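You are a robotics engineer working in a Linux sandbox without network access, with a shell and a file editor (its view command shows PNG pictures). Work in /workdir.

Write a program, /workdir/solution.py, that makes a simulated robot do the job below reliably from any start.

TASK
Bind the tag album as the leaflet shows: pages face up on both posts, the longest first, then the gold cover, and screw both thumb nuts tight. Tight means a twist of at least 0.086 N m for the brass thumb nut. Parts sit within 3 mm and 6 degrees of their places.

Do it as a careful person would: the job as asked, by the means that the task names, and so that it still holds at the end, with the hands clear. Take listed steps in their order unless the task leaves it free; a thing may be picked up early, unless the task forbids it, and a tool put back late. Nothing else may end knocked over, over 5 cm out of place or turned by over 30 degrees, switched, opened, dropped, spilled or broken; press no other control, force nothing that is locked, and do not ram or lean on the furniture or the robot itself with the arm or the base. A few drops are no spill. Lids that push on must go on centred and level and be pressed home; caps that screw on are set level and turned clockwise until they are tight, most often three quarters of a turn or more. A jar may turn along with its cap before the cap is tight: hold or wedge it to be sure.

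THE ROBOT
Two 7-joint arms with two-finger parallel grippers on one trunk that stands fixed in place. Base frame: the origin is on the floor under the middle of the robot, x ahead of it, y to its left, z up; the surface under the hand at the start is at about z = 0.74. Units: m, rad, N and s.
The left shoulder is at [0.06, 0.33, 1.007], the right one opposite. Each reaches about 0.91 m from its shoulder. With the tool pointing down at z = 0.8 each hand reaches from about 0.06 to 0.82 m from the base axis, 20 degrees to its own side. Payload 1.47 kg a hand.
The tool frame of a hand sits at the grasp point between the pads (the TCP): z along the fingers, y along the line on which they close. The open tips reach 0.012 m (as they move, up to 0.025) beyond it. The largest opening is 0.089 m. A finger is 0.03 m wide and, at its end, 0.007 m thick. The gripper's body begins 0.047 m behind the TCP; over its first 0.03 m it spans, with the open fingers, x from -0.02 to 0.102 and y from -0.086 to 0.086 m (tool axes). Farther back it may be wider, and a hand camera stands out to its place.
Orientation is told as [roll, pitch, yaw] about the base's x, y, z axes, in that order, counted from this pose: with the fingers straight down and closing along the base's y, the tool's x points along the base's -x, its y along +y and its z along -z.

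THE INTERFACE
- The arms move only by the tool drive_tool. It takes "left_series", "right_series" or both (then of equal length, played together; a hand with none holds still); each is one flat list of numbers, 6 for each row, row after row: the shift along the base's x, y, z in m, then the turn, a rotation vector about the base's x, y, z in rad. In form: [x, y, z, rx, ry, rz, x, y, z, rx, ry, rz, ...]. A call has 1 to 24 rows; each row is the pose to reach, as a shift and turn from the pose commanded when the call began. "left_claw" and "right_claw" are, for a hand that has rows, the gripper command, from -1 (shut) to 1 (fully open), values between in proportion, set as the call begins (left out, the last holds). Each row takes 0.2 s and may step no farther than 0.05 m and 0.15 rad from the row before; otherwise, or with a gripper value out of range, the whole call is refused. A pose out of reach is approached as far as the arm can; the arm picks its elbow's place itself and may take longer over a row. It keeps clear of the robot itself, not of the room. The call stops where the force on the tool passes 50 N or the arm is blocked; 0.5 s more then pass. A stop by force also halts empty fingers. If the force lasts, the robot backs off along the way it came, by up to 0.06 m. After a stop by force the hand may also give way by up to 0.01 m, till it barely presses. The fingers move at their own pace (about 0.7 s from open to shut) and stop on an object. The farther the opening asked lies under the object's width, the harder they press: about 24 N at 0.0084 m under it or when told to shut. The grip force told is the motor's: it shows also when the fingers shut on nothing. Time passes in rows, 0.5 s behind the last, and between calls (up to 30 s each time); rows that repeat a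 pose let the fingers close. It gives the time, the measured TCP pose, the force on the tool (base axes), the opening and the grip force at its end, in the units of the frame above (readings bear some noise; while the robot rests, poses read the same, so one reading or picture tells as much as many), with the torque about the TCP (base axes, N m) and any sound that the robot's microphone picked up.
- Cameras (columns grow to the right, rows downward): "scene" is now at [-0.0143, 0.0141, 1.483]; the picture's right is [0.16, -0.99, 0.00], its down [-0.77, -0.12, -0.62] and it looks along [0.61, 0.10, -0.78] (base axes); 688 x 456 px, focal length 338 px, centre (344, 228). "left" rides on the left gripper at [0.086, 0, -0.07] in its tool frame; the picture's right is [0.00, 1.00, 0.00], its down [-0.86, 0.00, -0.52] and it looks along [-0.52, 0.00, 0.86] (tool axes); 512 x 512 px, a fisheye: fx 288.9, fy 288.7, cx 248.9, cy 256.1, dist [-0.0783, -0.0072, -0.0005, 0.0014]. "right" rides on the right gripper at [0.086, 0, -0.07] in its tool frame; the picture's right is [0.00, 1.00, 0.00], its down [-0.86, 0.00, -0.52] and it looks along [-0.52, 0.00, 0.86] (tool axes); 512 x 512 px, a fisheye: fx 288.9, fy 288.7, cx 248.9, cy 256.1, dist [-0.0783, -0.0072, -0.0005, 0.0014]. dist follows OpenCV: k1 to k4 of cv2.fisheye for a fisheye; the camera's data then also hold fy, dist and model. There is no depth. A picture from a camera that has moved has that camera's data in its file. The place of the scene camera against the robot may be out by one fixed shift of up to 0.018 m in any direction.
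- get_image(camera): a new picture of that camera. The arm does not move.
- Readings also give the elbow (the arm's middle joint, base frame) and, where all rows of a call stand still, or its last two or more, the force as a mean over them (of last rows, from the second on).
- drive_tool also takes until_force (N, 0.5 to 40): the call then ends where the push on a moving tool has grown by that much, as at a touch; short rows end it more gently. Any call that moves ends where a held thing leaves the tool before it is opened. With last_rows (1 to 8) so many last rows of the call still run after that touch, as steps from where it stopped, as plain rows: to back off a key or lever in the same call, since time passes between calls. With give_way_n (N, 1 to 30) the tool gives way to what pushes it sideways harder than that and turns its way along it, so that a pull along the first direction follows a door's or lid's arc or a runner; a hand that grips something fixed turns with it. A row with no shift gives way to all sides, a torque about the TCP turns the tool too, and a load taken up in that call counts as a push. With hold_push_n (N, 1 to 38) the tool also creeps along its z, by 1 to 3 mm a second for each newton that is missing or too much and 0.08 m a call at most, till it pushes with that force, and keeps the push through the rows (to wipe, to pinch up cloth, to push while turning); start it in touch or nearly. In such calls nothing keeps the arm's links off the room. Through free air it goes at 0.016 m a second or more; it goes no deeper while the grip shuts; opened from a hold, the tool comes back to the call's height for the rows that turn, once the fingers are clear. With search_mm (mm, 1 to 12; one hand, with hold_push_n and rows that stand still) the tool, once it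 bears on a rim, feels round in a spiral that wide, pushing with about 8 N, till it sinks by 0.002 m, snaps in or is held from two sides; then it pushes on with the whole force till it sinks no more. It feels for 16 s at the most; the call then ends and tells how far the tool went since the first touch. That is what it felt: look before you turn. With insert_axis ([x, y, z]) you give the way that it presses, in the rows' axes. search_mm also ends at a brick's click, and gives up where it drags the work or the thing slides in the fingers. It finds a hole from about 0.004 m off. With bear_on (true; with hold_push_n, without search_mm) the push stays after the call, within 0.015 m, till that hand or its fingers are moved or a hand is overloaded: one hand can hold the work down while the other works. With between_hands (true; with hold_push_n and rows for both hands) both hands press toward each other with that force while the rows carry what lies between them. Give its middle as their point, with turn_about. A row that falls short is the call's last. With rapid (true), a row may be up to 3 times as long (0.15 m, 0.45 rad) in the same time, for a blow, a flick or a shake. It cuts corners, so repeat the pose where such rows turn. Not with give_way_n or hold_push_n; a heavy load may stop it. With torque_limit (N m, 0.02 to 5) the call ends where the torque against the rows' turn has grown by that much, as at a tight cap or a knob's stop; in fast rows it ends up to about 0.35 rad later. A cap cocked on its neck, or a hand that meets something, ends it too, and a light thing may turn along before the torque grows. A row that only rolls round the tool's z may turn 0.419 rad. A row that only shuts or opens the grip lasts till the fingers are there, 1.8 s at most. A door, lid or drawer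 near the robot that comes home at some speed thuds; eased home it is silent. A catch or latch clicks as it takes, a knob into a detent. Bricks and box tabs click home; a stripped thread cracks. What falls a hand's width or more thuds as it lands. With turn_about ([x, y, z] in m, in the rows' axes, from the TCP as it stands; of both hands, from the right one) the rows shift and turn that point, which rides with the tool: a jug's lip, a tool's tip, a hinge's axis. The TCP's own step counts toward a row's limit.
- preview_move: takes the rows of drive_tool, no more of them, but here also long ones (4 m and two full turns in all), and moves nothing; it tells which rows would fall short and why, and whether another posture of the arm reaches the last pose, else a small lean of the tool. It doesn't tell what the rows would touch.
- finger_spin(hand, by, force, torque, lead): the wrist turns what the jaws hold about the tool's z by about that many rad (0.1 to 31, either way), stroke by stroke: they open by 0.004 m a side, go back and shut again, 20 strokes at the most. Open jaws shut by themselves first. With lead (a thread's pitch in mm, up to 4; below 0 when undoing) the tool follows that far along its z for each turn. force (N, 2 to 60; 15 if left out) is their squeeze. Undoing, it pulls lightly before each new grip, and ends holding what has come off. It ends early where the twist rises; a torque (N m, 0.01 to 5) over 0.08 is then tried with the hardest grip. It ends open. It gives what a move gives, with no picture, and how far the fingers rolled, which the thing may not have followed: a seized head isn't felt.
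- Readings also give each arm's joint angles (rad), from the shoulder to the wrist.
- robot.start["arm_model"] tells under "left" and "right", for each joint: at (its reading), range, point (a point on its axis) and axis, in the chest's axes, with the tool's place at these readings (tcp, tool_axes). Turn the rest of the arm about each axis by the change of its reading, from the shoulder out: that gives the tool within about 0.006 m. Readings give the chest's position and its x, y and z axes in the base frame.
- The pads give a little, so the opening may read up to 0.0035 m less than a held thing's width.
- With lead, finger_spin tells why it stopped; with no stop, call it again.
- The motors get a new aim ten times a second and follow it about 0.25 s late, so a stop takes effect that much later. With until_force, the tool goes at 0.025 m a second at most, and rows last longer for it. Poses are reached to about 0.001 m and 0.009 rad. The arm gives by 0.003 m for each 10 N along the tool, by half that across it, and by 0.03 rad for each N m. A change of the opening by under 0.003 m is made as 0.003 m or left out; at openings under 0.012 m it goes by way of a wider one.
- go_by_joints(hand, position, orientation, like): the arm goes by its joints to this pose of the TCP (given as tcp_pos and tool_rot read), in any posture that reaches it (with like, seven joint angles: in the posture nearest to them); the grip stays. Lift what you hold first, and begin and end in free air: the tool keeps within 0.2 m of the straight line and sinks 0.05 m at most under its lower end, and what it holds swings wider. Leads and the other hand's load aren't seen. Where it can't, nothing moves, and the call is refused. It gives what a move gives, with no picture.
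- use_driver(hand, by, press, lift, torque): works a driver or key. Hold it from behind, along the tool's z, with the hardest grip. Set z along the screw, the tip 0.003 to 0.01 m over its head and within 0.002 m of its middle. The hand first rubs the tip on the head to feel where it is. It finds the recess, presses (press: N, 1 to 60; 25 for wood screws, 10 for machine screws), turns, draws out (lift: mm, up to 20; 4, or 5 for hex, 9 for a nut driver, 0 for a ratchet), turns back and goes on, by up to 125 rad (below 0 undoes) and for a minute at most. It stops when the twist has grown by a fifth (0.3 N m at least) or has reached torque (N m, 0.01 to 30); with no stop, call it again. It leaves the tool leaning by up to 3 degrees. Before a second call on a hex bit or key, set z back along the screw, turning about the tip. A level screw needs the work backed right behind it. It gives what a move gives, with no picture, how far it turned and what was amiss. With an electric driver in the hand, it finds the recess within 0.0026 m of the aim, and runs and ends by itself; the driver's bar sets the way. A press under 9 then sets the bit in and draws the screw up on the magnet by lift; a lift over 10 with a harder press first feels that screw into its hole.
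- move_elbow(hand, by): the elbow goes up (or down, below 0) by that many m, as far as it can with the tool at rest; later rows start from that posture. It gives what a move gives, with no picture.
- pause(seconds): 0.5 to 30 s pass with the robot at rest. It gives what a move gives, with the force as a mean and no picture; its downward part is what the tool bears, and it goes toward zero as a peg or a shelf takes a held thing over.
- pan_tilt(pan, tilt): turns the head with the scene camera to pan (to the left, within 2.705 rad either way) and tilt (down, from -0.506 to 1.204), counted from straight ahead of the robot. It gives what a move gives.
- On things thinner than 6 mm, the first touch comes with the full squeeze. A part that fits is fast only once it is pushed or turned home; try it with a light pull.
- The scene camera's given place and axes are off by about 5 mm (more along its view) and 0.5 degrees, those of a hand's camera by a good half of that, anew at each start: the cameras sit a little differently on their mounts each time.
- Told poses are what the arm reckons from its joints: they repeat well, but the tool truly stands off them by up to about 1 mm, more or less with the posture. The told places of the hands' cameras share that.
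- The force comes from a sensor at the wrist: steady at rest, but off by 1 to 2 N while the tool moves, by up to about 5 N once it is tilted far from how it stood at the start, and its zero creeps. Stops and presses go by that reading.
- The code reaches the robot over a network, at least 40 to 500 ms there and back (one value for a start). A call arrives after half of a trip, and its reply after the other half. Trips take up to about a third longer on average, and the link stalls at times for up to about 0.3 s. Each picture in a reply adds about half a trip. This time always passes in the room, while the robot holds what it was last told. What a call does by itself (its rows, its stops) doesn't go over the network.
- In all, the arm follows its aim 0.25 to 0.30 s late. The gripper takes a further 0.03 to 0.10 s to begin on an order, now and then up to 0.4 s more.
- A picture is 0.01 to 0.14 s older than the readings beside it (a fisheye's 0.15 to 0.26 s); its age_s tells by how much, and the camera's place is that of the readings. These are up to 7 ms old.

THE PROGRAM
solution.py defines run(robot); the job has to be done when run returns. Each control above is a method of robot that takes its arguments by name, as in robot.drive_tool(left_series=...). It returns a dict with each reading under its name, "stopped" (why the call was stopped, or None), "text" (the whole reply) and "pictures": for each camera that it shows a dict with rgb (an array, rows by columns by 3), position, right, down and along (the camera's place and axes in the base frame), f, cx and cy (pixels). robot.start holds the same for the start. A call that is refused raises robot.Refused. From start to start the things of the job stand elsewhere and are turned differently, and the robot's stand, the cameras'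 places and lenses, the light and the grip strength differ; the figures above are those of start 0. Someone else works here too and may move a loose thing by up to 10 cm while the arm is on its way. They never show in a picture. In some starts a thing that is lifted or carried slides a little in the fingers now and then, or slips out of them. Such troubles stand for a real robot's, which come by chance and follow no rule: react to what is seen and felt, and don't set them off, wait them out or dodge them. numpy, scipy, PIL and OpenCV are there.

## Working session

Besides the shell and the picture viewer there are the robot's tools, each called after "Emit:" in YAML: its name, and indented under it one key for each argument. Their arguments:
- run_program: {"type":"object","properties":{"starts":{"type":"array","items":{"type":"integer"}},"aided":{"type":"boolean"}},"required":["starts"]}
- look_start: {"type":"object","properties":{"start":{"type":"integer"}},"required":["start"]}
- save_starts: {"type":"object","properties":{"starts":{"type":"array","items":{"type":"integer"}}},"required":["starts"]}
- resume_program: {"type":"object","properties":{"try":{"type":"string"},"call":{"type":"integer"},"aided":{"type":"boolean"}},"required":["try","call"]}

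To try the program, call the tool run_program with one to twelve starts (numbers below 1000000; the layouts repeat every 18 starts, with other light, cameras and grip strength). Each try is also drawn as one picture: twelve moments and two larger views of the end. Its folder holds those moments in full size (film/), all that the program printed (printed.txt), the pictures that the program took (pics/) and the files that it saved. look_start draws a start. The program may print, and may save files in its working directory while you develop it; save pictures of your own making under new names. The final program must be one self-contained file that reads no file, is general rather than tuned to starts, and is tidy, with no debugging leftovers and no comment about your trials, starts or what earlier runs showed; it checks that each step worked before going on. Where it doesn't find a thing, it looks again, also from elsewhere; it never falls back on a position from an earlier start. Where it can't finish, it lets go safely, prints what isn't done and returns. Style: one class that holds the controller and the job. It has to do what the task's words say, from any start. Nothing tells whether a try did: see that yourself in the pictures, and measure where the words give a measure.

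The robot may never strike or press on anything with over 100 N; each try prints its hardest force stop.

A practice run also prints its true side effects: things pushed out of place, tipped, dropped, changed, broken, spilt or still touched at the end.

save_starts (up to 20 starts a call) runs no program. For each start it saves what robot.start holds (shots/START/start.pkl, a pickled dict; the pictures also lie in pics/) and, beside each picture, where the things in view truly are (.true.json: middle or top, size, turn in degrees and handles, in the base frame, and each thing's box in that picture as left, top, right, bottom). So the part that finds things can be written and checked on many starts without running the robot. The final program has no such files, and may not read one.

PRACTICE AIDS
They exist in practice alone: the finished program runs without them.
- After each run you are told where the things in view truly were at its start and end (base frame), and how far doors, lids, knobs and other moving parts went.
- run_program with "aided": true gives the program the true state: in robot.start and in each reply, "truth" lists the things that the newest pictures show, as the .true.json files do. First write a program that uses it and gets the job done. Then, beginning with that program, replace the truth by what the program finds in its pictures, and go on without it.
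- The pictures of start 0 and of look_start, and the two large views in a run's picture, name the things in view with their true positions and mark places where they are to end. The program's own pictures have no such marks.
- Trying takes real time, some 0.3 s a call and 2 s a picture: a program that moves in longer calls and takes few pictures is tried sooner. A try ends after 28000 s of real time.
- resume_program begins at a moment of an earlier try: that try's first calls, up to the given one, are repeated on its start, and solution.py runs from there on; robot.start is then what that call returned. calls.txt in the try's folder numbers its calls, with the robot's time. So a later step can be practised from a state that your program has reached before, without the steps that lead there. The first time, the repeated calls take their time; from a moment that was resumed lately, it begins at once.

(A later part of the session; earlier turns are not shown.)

```bash
cd /workdir && cat parts/p1_head.py parts/p2_motion.py
```

```text
"""Binds the tag album: six leaves onto the two posts, then both thumb nuts."""
from functools import partial
from types import SimpleNamespace as Record

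import cv2
import numpy as np
from numpy.linalg import inv, norm
from scipy import ndimage
from scipy.optimize import least_squares
from scipy.spatial.transform import Rotation

HANDS = ("left", "right")
OTHER = {"left": "right", "right": "left"}
SIDE = {"left": 1.0, "right": -1.0}
SHOULDER = {hand: np.array([0.06, 0.33 * SIDE[hand], 1.007]) for hand in HANDS}
WRIST_BACK, WRIST_OFFSET, ARM_STRETCH, SPIN_LIMIT = 0.247, 0.076, 0.638, 2.8
FINGER_HALF_WIDTH = 0.015
DOWN = np.diag([-1.0, 1.0, -1.0, 1.0])
CAMERA_MOUNT = np.array([[0, -0.856, -0.517, 0.086], [1, 0, 0, 0], [0, -0.517, 0.856, -0.07], [0, 0, 0, 1]])
TRAVEL_HEIGHT, SURVEY_HEIGHT = 0.065, 0.2
SURVEYS = [[("right", 0.55, -0.2), ("left", 0.55, 0.02), ("left", 0.55, 0.2)],
           [("left", 0.38, 0.25), ("left", 0.66, 0.25), ("left", 0.66, 0.08), ("left", 0.38, 0.05),
            ("right", 0.38, -0.15), ("right", 0.66, -0.12), ("right", 0.66, -0.36), ("right", 0.4, -0.36)]]

# The leaves in binding order. Tint is the mean (log red/green, log blue/green) against the table.
# A leaf's frame lies on its face midway between the holes, with x toward its pointed end.
LEAVES = [
    Record(name="album back", length=0.152, tint=(0.35, -0.47), spread=0.13),
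    Record(name="red page", length=0.141, tint=(0.70, 0.00), spread=0.17),
    Record(name="green page", length=0.130, tint=(-0.37, -0.26), spread=0.20),
    Record(name="white page", length=0.119, tint=(0.30, -0.02), spread=0.12),
    Record(name="blue page", length=0.108, tint=(-0.18, 0.31), spread=0.18),
    Record(name="pink page", length=0.097, tint=(0.45, 0.10), spread=0.10),
    Record(name="gold cover", length=0.086, tint=(0.29, -0.76), spread=0.18),
]
WIDTH, THICK, CHAMFER, MARGIN = 0.056, 0.00245, 0.011, 0.013
POST_SIDE, POST_TOP, REST_TOP = 0.017, 0.023, 0.016

# A nut's frame lies in the middle of its underside.
NUT_RADIUS, NUT_HEIGHT, NUT_LEAD = 0.009, 0.014, 0.001
NUT_PROFILE = ((0.0085, 0.0013), (0.0085, 0.0131))
NUT_TORQUE = 0.115
NUT = Record(name="thumb nut")


def frame(position=(0, 0, 0), turn=(0, 0, 0)):
    matrix = np.eye(4)
    matrix[:3, :3] = Rotation.from_rotvec(turn).as_matrix()
    matrix[:3, 3] = position
    return matrix


def carry(matrix, points):
    return np.asarray(points) @ matrix[:3, :3].T + matrix[:3, 3]


def turn_of(matrix):
    return Rotation.from_matrix(matrix[:3, :3]).as_rotvec()


def yaw_of(matrix):
    return np.arctan2(matrix[1, 0] - matrix[0, 1], matrix[0, 0] + matrix[1, 1])


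def wrap(angle):
    return (angle + np.pi) % (2 * np.pi) - np.pi


def raised(matrix, by):
    return frame((0, 0, by)) @ matrix


def level(matrix, yaw=None):
    return frame(matrix[:3, 3], (0, 0, yaw_of(matrix) if yaw is None else yaw))


def apart(first, second):
    return norm(first[:2, 3] - second[:2, 3])


def require(condition, trouble):
    if not condition:
        raise RuntimeError(trouble)


class AlbumBinder:
    def __init__(self, robot):
        self.robot = robot
        self.state = robot.start
        self.aim = {hand: self.tool(hand) for hand in HANDS}
        self.mount = {hand: CAMERA_MOUNT for hand in HANDS}
        self.table = {hand: 0.74 for hand in HANDS}
        self.balance = {}
        self.places = {}
        self.views = []
        self.top = LEAVES[0]
        self.load = None

    # ---------------------------------------------------------------- arms

    def tool(self, hand):
        turn = Rotation.from_euler("xyz", self.state[hand + "_tool_rot"]).as_rotvec()
        return frame(self.state[hand + "_tcp_pos"], turn) @ DOWN

    @staticmethod
    def tip_depth(opening):
        """How far the finger tips stand beyond the TCP at this opening."""
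        return np.interp(opening, (0, 0.018, 0.036, 0.056, 0.071, 0.089),
                         (0.0243, 0.0247, 0.024, 0.0215, 0.0182, 0.012))

    def grip_at(self, opening, depth, lean=0.0):
        """The tool aimed at the origin and leaning toward x, its lowest corner this deep under the origin."""
        beyond = (depth - FINGER_HALF_WIDTH * abs(np.sin(lean))) / np.cos(lean)
        return frame(turn=(0, lean, 0)) @ DOWN @ frame((0, 0, beyond - self.tip_depth(opening)))

    @staticmethod
    def neutral_yaw(hand, pose):
        """The tool's yaw at this place when the wrist is in the middle of its range."""
        x, y = pose[:2, 3] - SHOULDER[hand][:2]
        return np.arctan2(y, x) - np.pi

    def spin(self, hand, pose):
        return wrap(yaw_of(pose @ DOWN) - self.neutral_yaw(hand, pose))

    def reaches(self, hand, pose):
        wrist = carry(pose, (0, 0, -WRIST_BACK)) - SHOULDER[hand]
        along = wrist @ pose[:3, 2]
        stretch = np.hypot(along, norm(wrist - along * pose[:3, 2]) - WRIST_OFFSET)
        return 0.17 < stretch < ARM_STRETCH and abs(self.spin(hand, pose)) < SPIN_LIMIT + 0.05

    @staticmethod
    def nearest_first(pose):
        return sorted(HANDS, key=lambda hand: norm(pose[:3, 3] - SHOULDER[hand]))

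    def drive(self, hand, poses, opening=None, **options):
        """Runs the tool through these poses and tracks the pose commanded; gives why it stopped, if it did."""
        aim = self.aim[hand]

        def row(pose):
            return np.r_[pose[:3, 3] - aim[:3, 3], turn_of(pose @ inv(aim))]

        options[hand + "_series"] = np.ravel([row(pose) for pose in poses]).tolist()
        if opening is not None:
            options[hand + "_claw"] = float(np.clip(opening / 0.0444 - 1, -1, 1))
        self.state = self.robot.drive_tool(**options)
        way = row(poses[-1])
        if self.state["stopped"]:
            weighted = way * np.repeat((1, 0.001), 3)
            way *= row(self.tool(hand)) @ weighted / max(way @ weighted, 1e-12)
        commanded = frame(aim[:3, 3] + way[:3], way[3:]) @ frame(turn=turn_of(aim))
        gap = inv(commanded) @ self.tool(hand)
        share = 0.25 if norm(gap[:3, 3]) < 0.0025 and norm(turn_of(gap)) < 0.03 else 1.0
        self.aim[hand] = commanded @ frame(share * gap[:3, 3], share * turn_of(gap))
        return self.state["stopped"]

    def path(self, hand, first, last, step):
        """Poses along the straight line, turning the way that keeps the wrist in its range."""
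        start, end = (self.neutral_yaw(hand, pose) + self.spin(hand, pose) for pose in (first, last))
        swing, shift = np.array([0, 0, end - start]), last[:3, 3] - first[:3, 3]
        tip = turn_of(last @ inv(frame(turn=swing) @ first))
        count = int(max(norm(shift) / step, (norm(swing) + norm(tip)) / 0.14)) + 1
        for share in np.arange(1, count + 1) / count:
            pose = frame(turn=share * tip) @ frame(turn=share * swing) @ first
            yield frame(first[:3, 3] + share * shift, turn_of(pose))

    def move(self, hand, *targets, step=0.035, opening=None, **options):
        """Goes through the targets in straight lines; with until_force it tells whether the tool touched."""
        stops = [self.aim[hand], *targets]
        poses = [pose for pair in zip(stops, targets) for pose in self.path(hand, *pair, step)]
        for first in range(0, len(poses), 22):
            stopped = self.drive(hand, poses[first:first + 22], opening, **options)
            require(not stopped or "until_force" in options, f"the {hand} arm was stopped: {stopped}")
            if stopped:
                return True
        return False

    def lower(self, hand, target, step=0.0015):
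        return self.move(hand, target, step=step, until_force=4.0)

    def overhead_of(self, hand, pose):
        return raised(pose, max(0.0, self.table[hand] + TRAVEL_HEIGHT - pose[2, 3]))

    def travel(self, hand, target, opening=None, alone=True):
        """Goes to the target over everything on the table, with the other hand out of the way."""
        if alone:
            self.park(OTHER[hand])
        over = [self.overhead_of(hand, pose) for pose in (self.aim[hand], target)]
        self.move(hand, *over, target, opening=opening)

    def parking(self, hand):
        return frame((0.4, 0.42 * SIDE[hand] - 0.03, self.table[hand] + 0.17), (0, 0, -np.pi / 2)) @ DOWN

    def park(self, hand):
        if apart(self.aim[hand], self.parking(hand)) > 0.01:
            self.travel(hand, self.parking(hand), alone=False)

    def take_posture(self, hand):
        """Parks the arm with its elbow up and its wrist free to turn."""
        self.state = self.robot.go_by_joints(
            hand=hand, position=self.parking(hand)[:3, 3].tolist(), orientation=[0, 0, -np.pi / 2],
            like=[0, 0, 0, 2.3, 0, 0.8, SIDE[hand] * np.pi / 2])
        self.aim[hand] = self.tool(hand)

    def set_fingers(self, hand, opening):
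        self.drive(hand, [self.aim[hand]] * 2, opening)

    def grasp(self, hand, width, opening):
        """Shuts the fingers on a thing this wide, and notes where it can be put back."""
        self.set_fingers(hand, opening)
        self.load = Record(hand=hand, width=width, home=self.aim[hand])
        require(self.holding(), "the grasp missed")

    def holding(self):
        return bool(self.load) and abs(self.state[self.load.hand + "_width"] - self.load.width) < 0.0028

    def release(self):
        hand = self.load.hand
        self.set_fingers(hand, max(self.load.width, self.state[hand + "_width"]) + 0.008)
        self.load = None
        self.move(hand, self.overhead_of(hand, self.aim[hand]), step=0.015)

    def put_down(self):
        """Sets whatever is in the hand down at its home and lets go."""
        if self.holding():
            self.travel(self.load.hand, raised(self.load.home, 0.012))
            self.lower(self.load.hand, self.load.home)
        self.release()
```

```bash
cd /workdir && cat parts/p3_vision.py
```

```text
    # ---------------------------------------------------------------- cameras

    def look(self, hand):
        """A hand camera's picture, balanced on the table's colour, with the gripper masked out."""
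        self.state = self.robot.pause(seconds=0.5)
        lens = self.robot.get_image(camera=hand)["pictures"][hand]
        rgb = lens["rgb"].astype(np.float32)
        rows, columns = np.indices(rgb.shape[:2])
        clear = (np.hypot(columns - lens["cx"], rows - lens["cy"]) < 272) & (rows < 410)
        view = Record(hand=hand, lens=lens, rgb=rgb, tool=self.tool(hand), clear=clear.astype(np.float32))
        opening = self.state[hand + "_width"]
        for side in (-1, 1):
            for thickness, reach in ((0.009, self.tip_depth(opening) + 0.001), (0.016, 0.003), (0.05, -0.018)):
                box = [(x, side * (opening / 2 + y), z) for x in (-0.017, 0.017)
                       for y in (-0.0005, thickness) for z in (-0.045, reach)]
                self.hide(view, carry(view.tool, box))
        if hand not in self.balance:
            ground = self.overhead(view, self.table[hand])
            tints = self.tone(ground.rgb[ground.clear & (ground.rgb.min(axis=2) > 50)])[:, :2]
            cast = np.array([-0.06, 0.01])
            for window in (0.2, 0.1, 0.05):
                cast = np.median(tints[norm(tints - cast, axis=1) < window], axis=0)
            self.balance[hand] = np.exp([-cast[0], 0, -cast[1]]).astype(np.float32)
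        view.rgb = cv2.GaussianBlur(rgb, (0, 0), 0.6) * self.balance[hand]
        return view

    def eye(self, view):
        return view.tool @ self.mount[view.hand]

    def project(self, view, points):
        x, y, z = np.moveaxis(carry(inv(self.eye(view)), points), -1, 0)
        lens, radius = view.lens, np.hypot(x, y) + 1e-12
        angle = np.arctan2(radius, z)
        scale = angle * np.polyval([*lens["dist"][::-1], 1], np.minimum(angle, 1.4) ** 2) / radius
        return np.stack([lens["cx"] + lens["f"] * scale * x, lens["cy"] + lens["fy"] * scale * y], axis=-1)

    def hide(self, view, corners):
        """Masks out the convex body with these corners."""
        points = np.linspace(corners[:, None], corners[None, :], 5).reshape(-1, 3)
        hull = cv2.convexHull(np.round(self.project(view, points)).astype(np.int32))
        cv2.fillConvexPoly(view.clear, hull, 0)

    def sample(self, view, points):
        """The colours at these points of the room, and which of them are in clear view."""
        shape = points.shape[:-1]
        pixels = self.project(view, points).astype(np.float32).reshape(shape[0], -1, 2)
        rgb = cv2.remap(view.rgb, pixels, None, cv2.INTER_LINEAR)
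        clear = cv2.remap(view.clear, pixels, None, cv2.INTER_LINEAR)
        return rgb.reshape(*shape, 3), clear.reshape(shape) > 0.99

    @staticmethod
    def tone(rgb):
        """Tint and (down-weighted) brightness, both logarithmic."""
        red, green, blue = np.moveaxis(np.log(rgb + 8), -1, 0)
        return np.stack([red - green, blue - green, (red + green + blue) / 6], axis=-1)

    @staticmethod
    def contrast(difference):
        """The strength of a colour step, with little weight on light and shade."""
        return np.sqrt(norm(difference - 0.85 * difference.mean(axis=-1, keepdims=True), axis=-1))

    def overhead(self, view, height, cell=0.003):
        """The picture redrawn as a map of the level plane at this height."""
        eye = self.eye(view)
        above = eye[2, 3] - height
        count = int((1.3 * above + 0.03) / cell)
        steps = np.arange(-2 * count, 2 * count) * cell / 2
        x, y = np.meshgrid(*(eye[:2, 3] + 0.9 * above * eye[:2, 2])[:, None] + steps)
        points = np.dstack([x, y, np.full_like(x, height)])
        rgb, clear = self.sample(view, points)
        points, rgb, clear = (cv2.resize(layer, None, fx=0.5, fy=0.5, interpolation=cv2.INTER_AREA)
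                              for layer in (points, rgb, clear.astype(np.float32)))
        return Record(points=points, rgb=rgb, clear=clear > 0.99, cell=cell)

    # ---------------------------------------------------------------- outlines

    @staticmethod
    def corners(leaf):
        end, half = leaf.length - MARGIN, WIDTH / 2
        return np.array([(-MARGIN, -half, 0), (end - CHAMFER, -half, 0), (end, CHAMFER - half, 0),
                         (end, half - CHAMFER, 0), (end - CHAMFER, half, 0), (-MARGIN, half, 0)])

    @staticmethod
    def inset(leaf, points):
        """How far these points of the leaf's frame lie inside its outline."""
        side = WIDTH / 2 - np.abs(points[..., 1])
        end = leaf.length - MARGIN - points[..., 0]
        return np.minimum.reduce([side, end, points[..., 0] + MARGIN, (side + end - CHAMFER) / np.sqrt(2)])

    def leaf_shape(self, leaf):
        """The outline in short pieces with their outward directions, and points of the face."""
        corners, rim, outward = self.corners(leaf), [], []
        for first, last in zip(corners, np.roll(corners, -1, axis=0)):
            along = (last - first) / norm(last - first)
            count = max(1, round(norm(last - first) / 0.012))
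            rim.append(np.linspace(first + 0.002 * along, last - 0.002 * along, 10 * count))
            outward.append(np.tile((along[1], -along[0], 0), (10 * count, 1)))
        face = np.mgrid[-MARGIN:leaf.length:0.0013, -WIDTH:WIDTH:0.0013, 0:1].reshape(3, -1).T
        from_hole = np.hypot(face[:, 0], np.abs(face[:, 1]) - POST_SIDE)
        return Record(rim=np.vstack(rim).reshape(-1, 10, 3), outward=np.vstack(outward).reshape(-1, 10, 3),
                      face=face, depth=np.minimum(self.inset(leaf, face), from_hole - 0.003))

    def find_edges(self, view, pose, shape, reach):
        """Where each piece of the outline truly lies, looking this far to either side of it."""
        rim, outward = carry(pose, shape.rim), shape.outward @ pose[:3, :3].T
        step = 0.4 * norm(rim - self.eye(view)[:3, 3], axis=2).mean() / view.lens["f"]
        count = int(reach / step) + 8
        offsets = np.arange(-count, count + 1) * step
        rgb, clear = self.sample(view, rim[:, :, None] + offsets[:, None] * outward[:, :, None])
        face = carry(pose, shape.face[shape.depth > reach + 0.0005])
        face_rgb, face_clear = self.sample(view, face)
        face, face_tone = face[face_clear], self.tone(face_rgb[face_clear])
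        seen = np.flatnonzero(clear[:, :, count - 7:count + 8].all(axis=(1, 2)) & (len(face) > 20))
        pieces, found = [], []
        for piece in seen:
            palette = face_tone[np.argsort(norm(face - rim[piece].mean(axis=0), axis=1))[:90]]
            gaps = ((self.tone(rgb[piece])[:, :, None] - palette) ** 2).sum(axis=3)
            known = np.exp(-np.partition(gaps, 1, axis=2)[:, :, 1] / 0.12 ** 2).mean(axis=0)
            usual = np.sort(np.exp(-gaps / 0.2 ** 2).mean(axis=2), axis=0)[-4:].mean(axis=0)
            belongs = (known + usual / max(usual.max(), 0.15)) / 2
            drop = ndimage.correlate1d(belongs, np.r_[np.ones(7), 0, -np.ones(7)] / 7, mode="nearest", origin=1)
            slope = self.contrast(ndimage.gaussian_filter1d(rgb[piece], 1.0, axis=1, order=1)).mean(axis=0)
            at = 5 + np.argmax((drop * slope)[5:-5])
            if drop[at] < 0.2:
                continue
            at += np.argmax(slope[at - 3:at + 4]) - 3
            before, peak, after = slope[at - 1:at + 2]
            shift = np.clip((after - before) / max(2 * (2 * peak - before - after), 1e-6), -0.5, 0.5)
            pieces.append(piece)
            found.append(rim[piece] + (offsets[at] + shift * step) * outward[piece])
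        pixels = self.project(view, np.reshape(found, (-1, *rim.shape[1:])))
        across = (pixels[:, -1] - pixels[:, 0])[:, ::-1] * (1, -1)
        return Record(view=view, rim=shape.rim[pieces], pixels=pixels, seen=len(seen),
                      across=across / norm(across, axis=1, keepdims=True))

    def misfit(self, edges, pose):
        """The distance in pixels of each found piece from the outline at this pose."""
        gaps = self.project(edges.view, carry(pose, edges.rim)) - edges.pixels
        return (gaps.mean(axis=1) * edges.across).sum(axis=1)

    def fit_leaf(self, view, leaf, guess, reach=0.005, rise=0.006, tilt=0.05):
        """The leaf's pose near this guess; rise and tilt tell how unsure its height and lean are."""
        shape, change = self.leaf_shape(leaf), np.zeros(6)
        middle = frame((leaf.length / 2 - MARGIN, 0, 0))
        slack = np.array([0.01, 0.01, rise, tilt, tilt, 0.2])

        def moved(by):
            return guess @ middle @ frame(*(by * slack).reshape(2, 3)) @ inv(middle)

        for span, scale in ((reach, 2.0), (0.6 * reach, 1.0), (0.0015, 0.5)):
            edges = self.find_edges(view, moved(change), shape, span)
            if len(edges.rim) < 6:
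                return None
            change = least_squares(lambda by: np.r_[self.soften(self.misfit(edges, moved(by)) / scale), by],
                                   change, max_nfev=25).x
        pose = moved(change)
        rgb, clear = self.sample(view, carry(pose, shape.face[shape.depth > 0.002]))
        good = np.abs(self.misfit(edges, pose)) < 1.0
        if clear.sum() < 50 or norm(self.tone(rgb[clear].mean(axis=0))[:2] - leaf.tint) > 1.2 * leaf.spread:
            return None
        return Record(pose=pose, edges=edges, support=good.sum(), quality=good.sum() / edges.seen,
                      spine=(good & (edges.rim[:, :, 0].max(axis=1) < 0.001 - MARGIN)).sum())

    @staticmethod
    def soften(errors):
        return np.sign(errors) * np.sqrt(np.log1p(errors ** 2))

    def spot_leaf(self, view, leaf):
        """The fits of all that looks like this leaf in the picture."""
        guesses = []
        for height in (THICK, REST_TOP + THICK):
            ground = self.overhead(view, self.table[view.hand] + height)
            tint = self.tone(cv2.GaussianBlur(ground.rgb, (0, 0), 1.1))[..., :2]
            likeness = np.exp(-0.5 * (norm(tint - leaf.tint, axis=2) / leaf.spread) ** 2)
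            likeness = np.where(ground.clear, likeness, 0.35).astype(np.float32)
            patch = np.mgrid[-30:31, -30:31, 0:1][[1, 0, 2], :, :, 0].transpose(1, 2, 0) * ground.cell
            to_holes = frame((MARGIN - leaf.length / 2, 0, 0))
            yaws, scores = np.arange(0, np.pi, np.pi / 36), []
            for yaw in yaws:
                inset = self.inset(leaf, carry(inv(frame(turn=(0, 0, yaw)) @ to_holes), patch))
                inside, around = inset > 0, (inset <= 0) & (inset > -0.009)
                scores.append(cv2.filter2D(likeness, -1, inside / inside.sum() - 0.8 * around / around.sum()))
            best = np.max(scores, axis=0)
            for row, column in np.argwhere((best == ndimage.maximum_filter(best, 15)) & (best > 0.3)):
                yaw = yaws[np.argmax([score[row, column] for score in scores])]
                guesses += [(best[row, column], frame(ground.points[row, column], (0, 0, yaw + flip)) @ to_holes)
                            for flip in (0, np.pi)]
        fits = []
        for _, guess in sorted(guesses, key=lambda entry: -entry[0])[:8]:
            fit = self.fit_leaf(view, leaf, guess, 0.007, 0.01, 0.1)
            fit = fit and self.fit_leaf(view, leaf, fit.pose, 0.004)
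            if fit and fit.quality > 0.7 and fit.support >= 12 and self.lies_low(view.hand, leaf, fit.pose):
                fit.score = fit.quality ** 2 * fit.support * (1 - norm(fit.pose[:2, 2]))
                fits.append(fit)
        return fits

    def track_leaf(self, view, leaf, guess, rise, tilt):
        """The leaf's pose if it lies near this guess with its square end in view."""
        for reach in (0.004, 0.009):
            fit = self.fit_leaf(view, leaf, guess, reach, rise, tilt)
            if fit and fit.quality > 0.75 and fit.spine >= 4:
                return fit.pose
        raise RuntimeError(f"the {leaf.name} is not where it was expected")

    def lies_low(self, hand, leaf, pose):
        heights = carry(pose, self.corners(leaf))[:, 2] - self.table[hand]
        return -0.015 < heights.min() < 0.035 and pose[2, 2] > 0.85

    def fit_mount(self, hand, leaf, views, pose):
        """Corrects the camera's place on the hand from several views of one leaf at rest."""
        fits = [self.fit_leaf(view, leaf, pose, 0.008) for view in views]
        fits = [fit and self.fit_leaf(view, leaf, fit.pose, 0.003) for view, fit in zip(views, fits)]
        if not all(fit and fit.quality > 0.65 for fit in fits):
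            return None
        nominal = self.mount[hand]

        def errors(change):
            self.mount[hand] = nominal @ frame(change[:3] * 0.002, change[3:6] * 0.004)
            place = pose @ frame(change[6:9] * 0.01, change[9:12] * 0.05)
            wobble = change[12:].reshape(-1, 3) * 0.0002
            gaps = [self.misfit(fit.edges, frame(shift) @ place) for fit, shift in zip(fits, wobble)]
            return np.r_[np.arcsinh(np.concatenate(gaps) / 0.4), change]

        result = least_squares(errors, np.zeros(12 + 3 * len(fits)))
        if np.percentile(np.abs(errors(result.x)), 85) > 2:
            self.mount[hand] = nominal
            return None
        return pose @ frame(result.x[6:9] * 0.01, result.x[9:12] * 0.05)


    # ---------------------------------------------------------------- round parts

    @staticmethod
    def brassiness(rgb):
        """About 1 on brass, lit or shaded, and 0 on the table and the patterned pages."""
        yellow, blue = rgb[..., :2].min(axis=-1), rgb[..., 2]
        return np.clip((yellow - blue) / (0.7 * yellow + 5), 0, 1)

    def fit_round(self, view, pose, profile, span):
        """Shifts a brass part, given as (radius, height) rings, across its axis onto its outline."""
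        angles = np.linspace(0, 2 * np.pi, 48, endpoint=False)
        ring = np.column_stack([np.cos(angles), np.sin(angles)])
        body = np.array([(*(radius * point), height) for point in ring for radius, height in profile])
        brass = self.brassiness(view.rgb)
        for reach in (span, span / 6):
            outline = body[np.argmax(self.project(view, carry(pose, body)) @ ring.T, axis=0)]
            shifts = np.mgrid[-1:1:17j, -1:1:17j, 0:1].reshape(3, -1).T * reach
            pixels = self.project(view, carry(pose, outline + shifts[:, None]))
            steps = sum(cv2.remap(brass, (pixels - gap * ring).astype(np.float32), None, cv2.INTER_LINEAR)
                        * np.sign(gap) / 2 for gap in (-3, -1.2, 1.2, 3))
            best = np.argmax(steps.mean(axis=1))
            pose = pose @ frame(shifts[best])
        return Record(pose=pose, quality=np.mean(steps[best] > 0.2), score=steps[best].mean())

    def fit_nut(self, view, guess, span=0.008):
        return self.fit_round(view, guess, NUT_PROFILE, span)

    def spot_nuts(self, view):
        """The fits of all nuts that lie about in this picture."""
        ground = self.overhead(view, self.table[view.hand] + NUT_HEIGHT / 2)
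        brass = self.brassiness(ground.rgb) * ground.clear
        blob = cv2.GaussianBlur(brass, (0, 0), 1.5) - cv2.GaussianBlur(brass, (0, 0), 5)
        peaks = (blob == ndimage.maximum_filter(blob, 7)) & (blob > 0.15)
        fits = [self.fit_nut(view, frame(point - (0, 0, NUT_HEIGHT / 2))) for point in ground.points[peaks]]
        return [fit for fit in fits if fit.quality > 0.8]
```

```bash
cd /workdir && cat parts/p4_job.py dev_tail.py mk.sh
```

```text
    # ---------------------------------------------------------------- finding things

    def note(self, thing, views, guess=None):
        """Remembers where these pictures show the thing best; tells whether they show it."""
        fits = [fit for view in views
                for fit in (self.spot_nuts(view) if thing is NUT else self.spot_leaf(view, thing))]
        expected = [fit for fit in fits if guess is not None and apart(fit.pose, guess) < 0.02 and thing is NUT]
        if fits:
            self.places[thing.name] = max(expected or fits, key=lambda fit: fit.score).pose
        return bool(fits)

    def search(self, *things):
        """Looks over the table, from more places if need be, for those things whose place is unknown."""
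        missing = [thing for thing in things if thing.name not in self.places]
        for spots in SURVEYS:
            if missing:
                self.views = [self.look_down(*spot) for spot in spots]
                missing = [thing for thing in missing if not self.note(thing, self.views)]
        require(not missing, "not found: " + ", ".join(thing.name for thing in missing))

    def look_down(self, hand, x, y):
        self.travel(hand, frame((x, y, self.table[hand] + SURVEY_HEIGHT), (0, 0, -np.pi / 2)) @ DOWN)
        return self.look(hand)

    def close_in(self, thing, plan):
        """Follows the thing until it is seen from its planned hover; gives the plan for taking it there."""
        for _ in range(4):
            self.search(self.top, thing)
            first = plan()
            guess = self.places.pop(thing.name)
            self.travel(first.hand, first.hover, first.opening)
            view = self.look(first.hand)
            if self.note(thing, [view], guess) and apart(self.places[thing.name], guess) < 0.015:
                return plan(view)
        raise RuntimeError(f"the {thing.name} was not seen from close by")

    def bare(self, rgb):
        """Which of these colours are those of the bare table."""
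        return (norm(self.tone(rgb)[..., :2], axis=-1) < 0.12) & (rgb[..., 1] > 35)

    def calibrate(self, hand):
        """Measures the place of the hand's camera and the table's height on the nearest page."""
        self.search(*LEAVES)
        leaf = min(LEAVES[1:], key=lambda page: norm(self.places[page.name][:3, 3] - SHOULDER[hand]))
        pose, views = level(self.places.pop(leaf.name)), []
        middle = pose @ frame((leaf.length / 2 - MARGIN, 0, 0))
        for yaw, roll, lean in ((0, 0, 0), (-1.3, -0.35, 0), (-2.6, 0, 0), (-1.3, 0, 0.4), (0, 0, -0.35), (0, 0, 0.4)):
            aimed = middle @ frame(turn=(roll, lean, 0)) @ frame(turn=(0, 0, yaw)) @ DOWN
            self.travel(hand, aimed @ frame((-0.05, 0, -0.08)))
            views.append(self.look(hand))
        pose = self.fit_mount(hand, leaf, views, pose)
        require(pose is not None, f"the views of the {leaf.name} do not agree")
        self.places[leaf.name] = pose
        underside = carry(pose, (leaf.length / 2 - MARGIN, 0, -THICK))[2]
        self.table[hand] = min(underside, underside - REST_TOP, key=lambda top: abs(top - self.table[hand]))

    # ---------------------------------------------------------------- pages

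    def album(self, hand, height):
        """The level frame between the posts at this height over the table."""
        pose = level(self.places[self.top.name])
        return raised(pose, self.table[hand] + height - pose[2, 3])

    def stack_height(self):
        return THICK * (LEAVES.index(self.top) + 1)

    def lookout(self, hand):
        """Where a carried leaf leaves the posts in the camera's view."""
        return self.album(hand, POST_TOP + THICK + 0.008) @ frame((0.035, 0, 0))

    def find_posts(self, view):
        """The level frame between the posts' tips."""
        guess = self.album(view.hand, self.stack_height())
        del self.places[self.top.name]
        face = level(self.track_leaf(view, self.top, guess, 0.002, 0.004))
        self.places[self.top.name] = face
        free = POST_TOP - self.stack_height()
        profile = ((0.0023, 0.0005), (0.0023, free - 0.001))
        first, second = (self.fit_round(view, face @ frame((0, side * POST_SIDE, 0)), profile, 0.001).pose[:3, 3]
                         for side in (-1, 1))
        self.trace("posts", carry(inv(face), [first, second])[:, :2] - [(0, -POST_SIDE), (0, POST_SIDE)])
        return raised(face, free)

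    def plan_leaf(self, leaf, shift, view=None):
        """A hand and its grip (the tool in the leaf's frame) that serve for both taking and threading."""
        pose = self.places[leaf.name]
        middle = frame((leaf.length / 2 - MARGIN + shift, 0, 0))
        for hand in [view.hand] if view else self.nearest_first(pose @ middle):
            on_rest = (abs((pose @ middle)[2, 3] - self.table[hand] - REST_TOP - THICK) < 0.004
                       and apart(pose, self.places[self.top.name]) > 0.07)
            for lean in (0, -0.1, 0.1, -0.2, 0.2, -0.3, 0.3):
                depth = THICK + (0.004 + 0.01 * abs(lean) if on_rest else 0.0003)
                grip = middle @ self.grip_at(WIDTH, depth, lean)
                hover = raised(level(pose) @ grip, 0.045)
                if all(self.reaches(hand, tool) for tool in (hover, self.lookout(hand) @ grip,
                                                             self.album(hand, POST_TOP) @ grip)):
                    return Record(hand=hand, grip=grip, hover=hover, opening=WIDTH + 0.009)
        raise RuntimeError(f"no hand reaches both the {leaf.name} and the album")

    def take(self, thing, plan, width, opening):
        target = self.places.pop(thing.name) @ plan.grip
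        self.move(plan.hand, raised(target, 0.035), raised(target, 0.016))
        self.lower(plan.hand, target, 0.003)
        require(self.tool(plan.hand)[2, 3] - target[2, 3] < 0.004, f"something is in the way at the {thing.name}")
        self.grasp(plan.hand, width, opening)

    def held_leaf(self, hand, leaf, grip):
        """A picture with the held leaf masked out, and the leaf's pose in it."""
        require(self.holding(), f"the {leaf.name} slipped out")
        view = self.look(hand)
        pose = self.track_leaf(view, leaf, view.tool @ inv(grip), 0.004, 0.08)
        self.hide(view, carry(pose, np.vstack([self.corners(leaf) - (0.001, 0, z) for z in (0, THICK)])))
        return view, pose

    def thread(self, hand, leaf, grip):
        """Lowers the held leaf until the posts are in its holes; gives the frame between their tips."""
        self.travel(hand, self.lookout(hand) @ grip)
        for _ in range(4):
            view, pose = self.held_leaf(hand, leaf, grip)
            self.trace("slid", pose, view.tool @ inv(grip))
            grip, tips = inv(pose) @ view.tool, self.find_posts(view)
            finger_ends = [(x, 0, self.tip_depth(WIDTH)) for x in (-FINGER_HALF_WIDTH, FINGER_HALF_WIDTH)]
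            depth = max(THICK, -carry(grip, finger_ends)[:, 2].min())
            above = raised(tips, THICK + 0.004) @ grip
            self.move(hand, raised(above, 0.003), above, step=0.015)
            self.lower(hand, raised(tips, self.stack_height() - POST_TOP + depth + 0.0003) @ grip)
            view, pose = self.held_leaf(hand, leaf, grip)
            self.trace("lowered", pose, tips)
            if pose[2, 3] - THICK < tips[2, 3] - 0.0015 and apart(pose, tips) < 0.003:
                return tips
            grip = inv(pose) @ view.tool
            self.move(hand, raised(tips, THICK + 0.008) @ grip, self.lookout(hand) @ grip, step=0.008)
        raise RuntimeError(f"the {leaf.name} did not go onto the posts")

    def is_bound(self, hand, leaf):
        """Whether the leaf, as last seen by this hand, lies flat and square on the stack."""
        gap = inv(self.album(hand, self.stack_height() + THICK)) @ self.places[leaf.name]
        turn = turn_of(gap)
        return norm(gap[:2, 3]) < 0.005 and abs(gap[2, 3]) < 0.0025 and norm(turn[:2]) < 0.04 and abs(turn[2]) < 0.1

    def bind(self, leaf, attempt):
        shift = (0, 0, -0.012, 0.012)[attempt % 4]
        plan = self.close_in(leaf, lambda view=None: self.plan_leaf(leaf, shift, view))
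        if not self.is_bound(plan.hand, leaf):
            self.take(leaf, plan, WIDTH, WIDTH - 0.004)
            tips = self.thread(plan.hand, leaf, plan.grip)
            self.release()
            seat = raised(tips, self.stack_height() + THICK - POST_TOP)
            self.places[leaf.name] = self.track_leaf(self.look(plan.hand), leaf, seat, 0.004, 0.05)
            self.trace("after", self.places[leaf.name], seat)
            require(self.is_bound(plan.hand, leaf), f"the {leaf.name} does not lie flat on the stack")
        self.top = leaf

    # ---------------------------------------------------------------- thumb nuts

    def plan_nut(self, view=None):
        """A hand and its grip on the nut: upright with the left hand if it can be, fingers on bare table."""
        nut = self.places[NUT.name]
        feet = np.array([(x, y, 0.025) for x in (-0.015, 0, 0.015) for y in (-0.025, -0.017, 0.017, 0.025)])

        def crowding(grip):
            rgb, clear = self.sample(view, carry(nut @ grip, feet))
            return np.sum(clear & ~self.bare(rgb))

        for lean in (0, -0.15, -0.3, -0.4, 0.3, 0.6):
            for hand in [view.hand] if view else self.nearest_first(nut) if lean else HANDS:
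                grips = [frame((0, 0, NUT_HEIGHT / 2), (0, 0, turn - np.pi / 2))
                         @ self.grip_at(2 * NUT_RADIUS, 0.004 + 0.005 * abs(lean), lean)
                         for turn in sorted(np.arange(-15, 16) * 0.2, key=lambda turn: abs(turn - 0.05))]
                grips = [grip for grip in grips if self.reaches(hand, raised(nut @ grip, 0.05))]
                if grips:
                    grip = min(grips, key=crowding) if view else grips[0]
                    hovers = [raised(nut @ grip @ frame((-back, 0, 0)), 0.05) for back in (0.06, 0.03, 0)]
                    hover = next(pose for pose in hovers if self.reaches(hand, pose))
                    return Record(hand=hand, grip=grip, hover=hover, opening=0.03, direct=hand == "left" and not lean)
        raise RuntimeError("no hand reaches the thumb nut")

    def handy_spot(self, plan):
        """A free place on the table near the album, where the left hand can take the nut upright."""
        spots = []
        for view in self.views:
            ground = self.overhead(view, self.table[plan.hand])
            room = ndimage.distance_transform_edt(np.pad(ground.clear & self.bare(ground.rgb), 1))[1:-1, 1:-1]
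            spots += list(ground.points[::3, ::3][room[::3, ::3] * ground.cell > 0.04])
        album = self.album(plan.hand, 0)[:3, 3]
        for spot in sorted(spots, key=lambda point: norm(point - album) + 0.5 * point[0]):
            hover = frame(spot + (0, -0.06, 0.08), (0, 0, -np.pi / 2)) @ DOWN
            for turn in (0, -0.4, 0.4):
                home = frame(spot, (0, 0, turn)) @ plan.grip
                if self.reaches("left", hover) and self.reaches(plan.hand, raised(home, 0.05)):
                    return home
        raise RuntimeError("there is no free place for the thumb nut")

    def fetch_nut(self):
        """Gets a nut upright into the left hand, by way of a handier place if need be; gives the grip."""
        for _ in range(3):
            plan = self.close_in(NUT, self.plan_nut)
            nut, home = self.places[NUT.name], None if plan.direct else self.handy_spot(plan)
            self.take(NUT, plan, 2 * NUT_RADIUS, 0)
            if plan.direct:
                tool = self.tool("left")
                grip = inv(level(nut, yaw_of(tool @ DOWN))) @ tool
                return frame((grip[0, 3], 0, grip[2, 3])) @ DOWN
            self.load.home = home
            self.put_down()
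            self.places[NUT.name] = level(home @ inv(plan.grip), 0)
        raise RuntimeError("the thumb nut did not come within reach")

    def set_nut(self, side, grip):
        """Sets the held nut on a post's tip; gives the grip as last seen."""
        view = self.look("left")
        self.trace("nut gripped", self.fit_nut(view, view.tool @ inv(grip)).pose, view.tool @ inv(grip))
        self.travel("left", self.album("left", POST_TOP + 0.02) @ frame((0.035, -0.05, 0)) @ grip)
        view = self.look("left")
        require(self.holding(), "the thumb nut slipped out")
        nut = self.fit_nut(view, view.tool @ inv(grip))
        self.trace("nut carried", nut.pose, view.tool @ inv(grip))
        grip = inv(nut.pose) @ view.tool
        tip = self.find_posts(view) @ frame((0, side * POST_SIDE, 0))
        self.move("left", raised(tip, 0.02) @ grip, raised(tip, 0.003) @ grip, step=0.015)
        touched = self.lower("left", raised(tip, -0.0035) @ grip, 0.0006)
        self.trace("nut set", self.tool("left") @ inv(grip), tip)
        require(touched, "the thumb nut missed its post")
        return grip

    def hold_album(self):
        """Presses the album's pointed end to the table with the right hand's finger tips."""
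        opening = 0.018
        point = self.album("right", 2 * THICK) @ frame((LEAVES[1].length - MARGIN - 0.006, 0, 0))
        tool = point @ frame(turn=(0, 0.6, 0)) @ DOWN @ frame((FINGER_HALF_WIDTH, 0, -self.tip_depth(opening)))
        self.travel("right", raised(tool, 0.012), opening, alone=False)
        require(self.lower("right", raised(tool, -0.004)), "the right hand did not meet the album")
        self.drive("right", [self.aim["right"]] * 6, hold_push_n=10, bear_on=True, insert_axis=[0, 0, -1])

    def swing(self, nut, grip, angle, lead=0.0, step=0.35, **options):
        """Turns the left hand about the nut's axis; gives the nut's frame as it then stands."""
        angles = np.linspace(0, angle, int(abs(angle) / step) + 2)
        poses = [nut @ frame((0, 0, lead * turn / (2 * np.pi)), (0, 0, turn)) @ grip for turn in angles]
        stopped = self.drive("left", poses, **options)
        turn = angle / 2 + wrap(yaw_of(self.tool("left") @ inv(grip)) - yaw_of(nut) - angle / 2)
        return nut @ frame((0, 0, lead * turn / (2 * np.pi)), (0, 0, turn)), abs(turn), bool(stopped)

    def screw(self, grip):
        """Turns the nut down stroke by stroke until it has twice withstood the torque."""
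        nut = level(self.tool("left") @ inv(grip))
        along = yaw_of(nut)
        back = min(1.4, SPIN_LIMIT - self.spin("left", self.aim["left"]))
        self.load.home = None
        self.hold_album()
        total, withstood = 0.0, 0
        for _ in range(30):
            stroke = min(1.7 + wrap(yaw_of(nut) - along), 1.2 if withstood else 3.0)
            nut, turned, tight = self.swing(nut, grip, -stroke, NUT_LEAD, 0.1 if withstood else 0.35,
                                            torque_limit=NUT_TORQUE)
            total, withstood = total + turned, withstood + 1 if tight else 0
            self.trace("stroke", total)
            if withstood == 2 or total > 45:
                break
            self.set_fingers("left", 2 * NUT_RADIUS + 0.006)
            nut = self.swing(nut, grip, min(3.0, back - wrap(yaw_of(nut) - along)))[0]
            self.set_fingers("left", 0)
            require(self.holding(), "the thumb nut fell off its post")
        require(withstood == 2 and total > 15, "the thumb nut did not screw down")

    def fasten(self, side, attempt):
        self.screw(self.set_nut(side, self.fetch_nut()))

    # ---------------------------------------------------------------- the job

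    def let_go(self):
        if self.load and self.load.home is None:
            self.release()
        elif self.load:
            self.put_down()

    def persist(self, step):
        for attempt in range(6):
            try:
                self.let_go()
                return step(attempt)
            except RuntimeError as trouble:
                print(f"Setback: {trouble}.")
        raise RuntimeError("too many setbacks")

    def run(self):
        steps = [(f"measuring the {hand} camera", lambda _, hand=hand: self.calibrate(hand)) for hand in HANDS]
        steps += [(f"binding the {leaf.name}", partial(self.bind, leaf)) for leaf in LEAVES[1:]]
        steps += [(f"screwing on the {name} thumb nut", partial(self.fasten, side))
                  for name, side in (("first", 1), ("second", -1))]
        try:
            for hand in reversed(HANDS):
                self.take_posture(hand)
            while steps:
                self.persist(steps[0][1])
                steps.pop(0)
        except (RuntimeError, self.robot.Refused) as trouble:
            print(f"Stopped: {trouble}. Not done: {', '.join(name for name, _ in steps)}.")
        self.let_go()
        for hand in HANDS:
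            self.park(hand)


def run(robot):
    AlbumBinder(robot).run()


import pickle, traceback
class Dev(AlbumBinder):
    def __init__(s, robot):
        s.log, s.lines, s.truth = [], [], None
        super().__init__(robot)
    def say(s, text): s.lines.append('%6.1f %s' % (s.state['time'], text))
    def trace(s, tag, a=None, b=None):
        h = s.load.hand if s.load else 'left'
        if b is not None:
            d = inv(b) @ a; t = '%s mm %s deg' % (np.round(d[:3, 3]*1e3, 2), np.round(np.degrees(turn_of(d)), 1))
        elif np.ndim(a): t = str(np.round(np.ravel(a)*1e3, 2))
        else: t = str(a if isinstance(a, str) or a is None else round(a, 2))
        st = s.state
        s.say('%s %s | F%s Tz%.2f w%.4f g%.0f %s' % (tag, t, st[h+'_contact_force'], st[h+'_wrist_torque'][2], st[h+'_width'], st[h+'_grasp_force'], (st['stopped'] or '')[:60]))
    def drive(s, hand, poses, opening=None, **o):
        r = super().drive(hand, poses, opening, **o)
        g = inv(poses[-1]) @ s.tool(hand)
        if (r and 'torque_limit' not in o) or (not r and norm(g[:3, 3]) > .002):
            s.say('   drive %s gap %s %s F%s %s' % (hand, np.round(g[:3, 3]*1e3, 1), o, s.state[hand+'_contact_force'], r))
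        return r
    def look(s, hand):
        v = super().look(hand)
        tag = '/'.join(f.name for f in traceback.extract_stack()[-3:-1])
        s.log.append(dict(tag=tag, cam=hand, pic=dict(v.lens), st={k: x for k, x in s.state.items() if k != 'pictures'}, mount=dict(s.mount), table=dict(s.table), balance=dict(s.balance), top=LEAVES.index(s.top), places=dict(s.places)))
        return v
    def note(s, thing, *a):
        r = super().note(thing, *a); P = s.places.get(thing.name)
        s.say('#%d note %s %s' % (len(s.log)-1, thing.name, r and (np.round(P[:3, 3], 4), np.round(np.degrees([yaw_of(P), np.arccos(P[2, 2])]), 1))))
        return r
    def calibrate(s, hand):
        super().calibrate(hand); s.trace('mount %s table %.4f' % (hand, s.table[hand]), s.mount[hand], CAMERA_MOUNT)
    def take(s, thing, plan, *a):
        s.say('take %s %s lean %.2f' % (thing.name, plan.hand, np.arccos(-plan.grip[2, 2]))); super().take(thing, plan, *a); s.trace('took')
    def persist(s, step):
        def wrapped(n):
            try: return step(n)
            except RuntimeError as e: s.say('#%d SETBACK %s' % (len(s.log)-1, e)); raise
        return super().persist(wrapped)
def run(robot):
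    d = Dev(robot)
    try: d.run()
    finally:
        pickle.dump(d.log, open('log.pkl', 'wb')); open('trace.txt', 'w').write('\n'.join(d.lines)+'\n')
#!/bin/sh
cat parts/p*.py dev_tail.py > solution.py && python3 -m py_compile solution.py && wc -l solution.py
```

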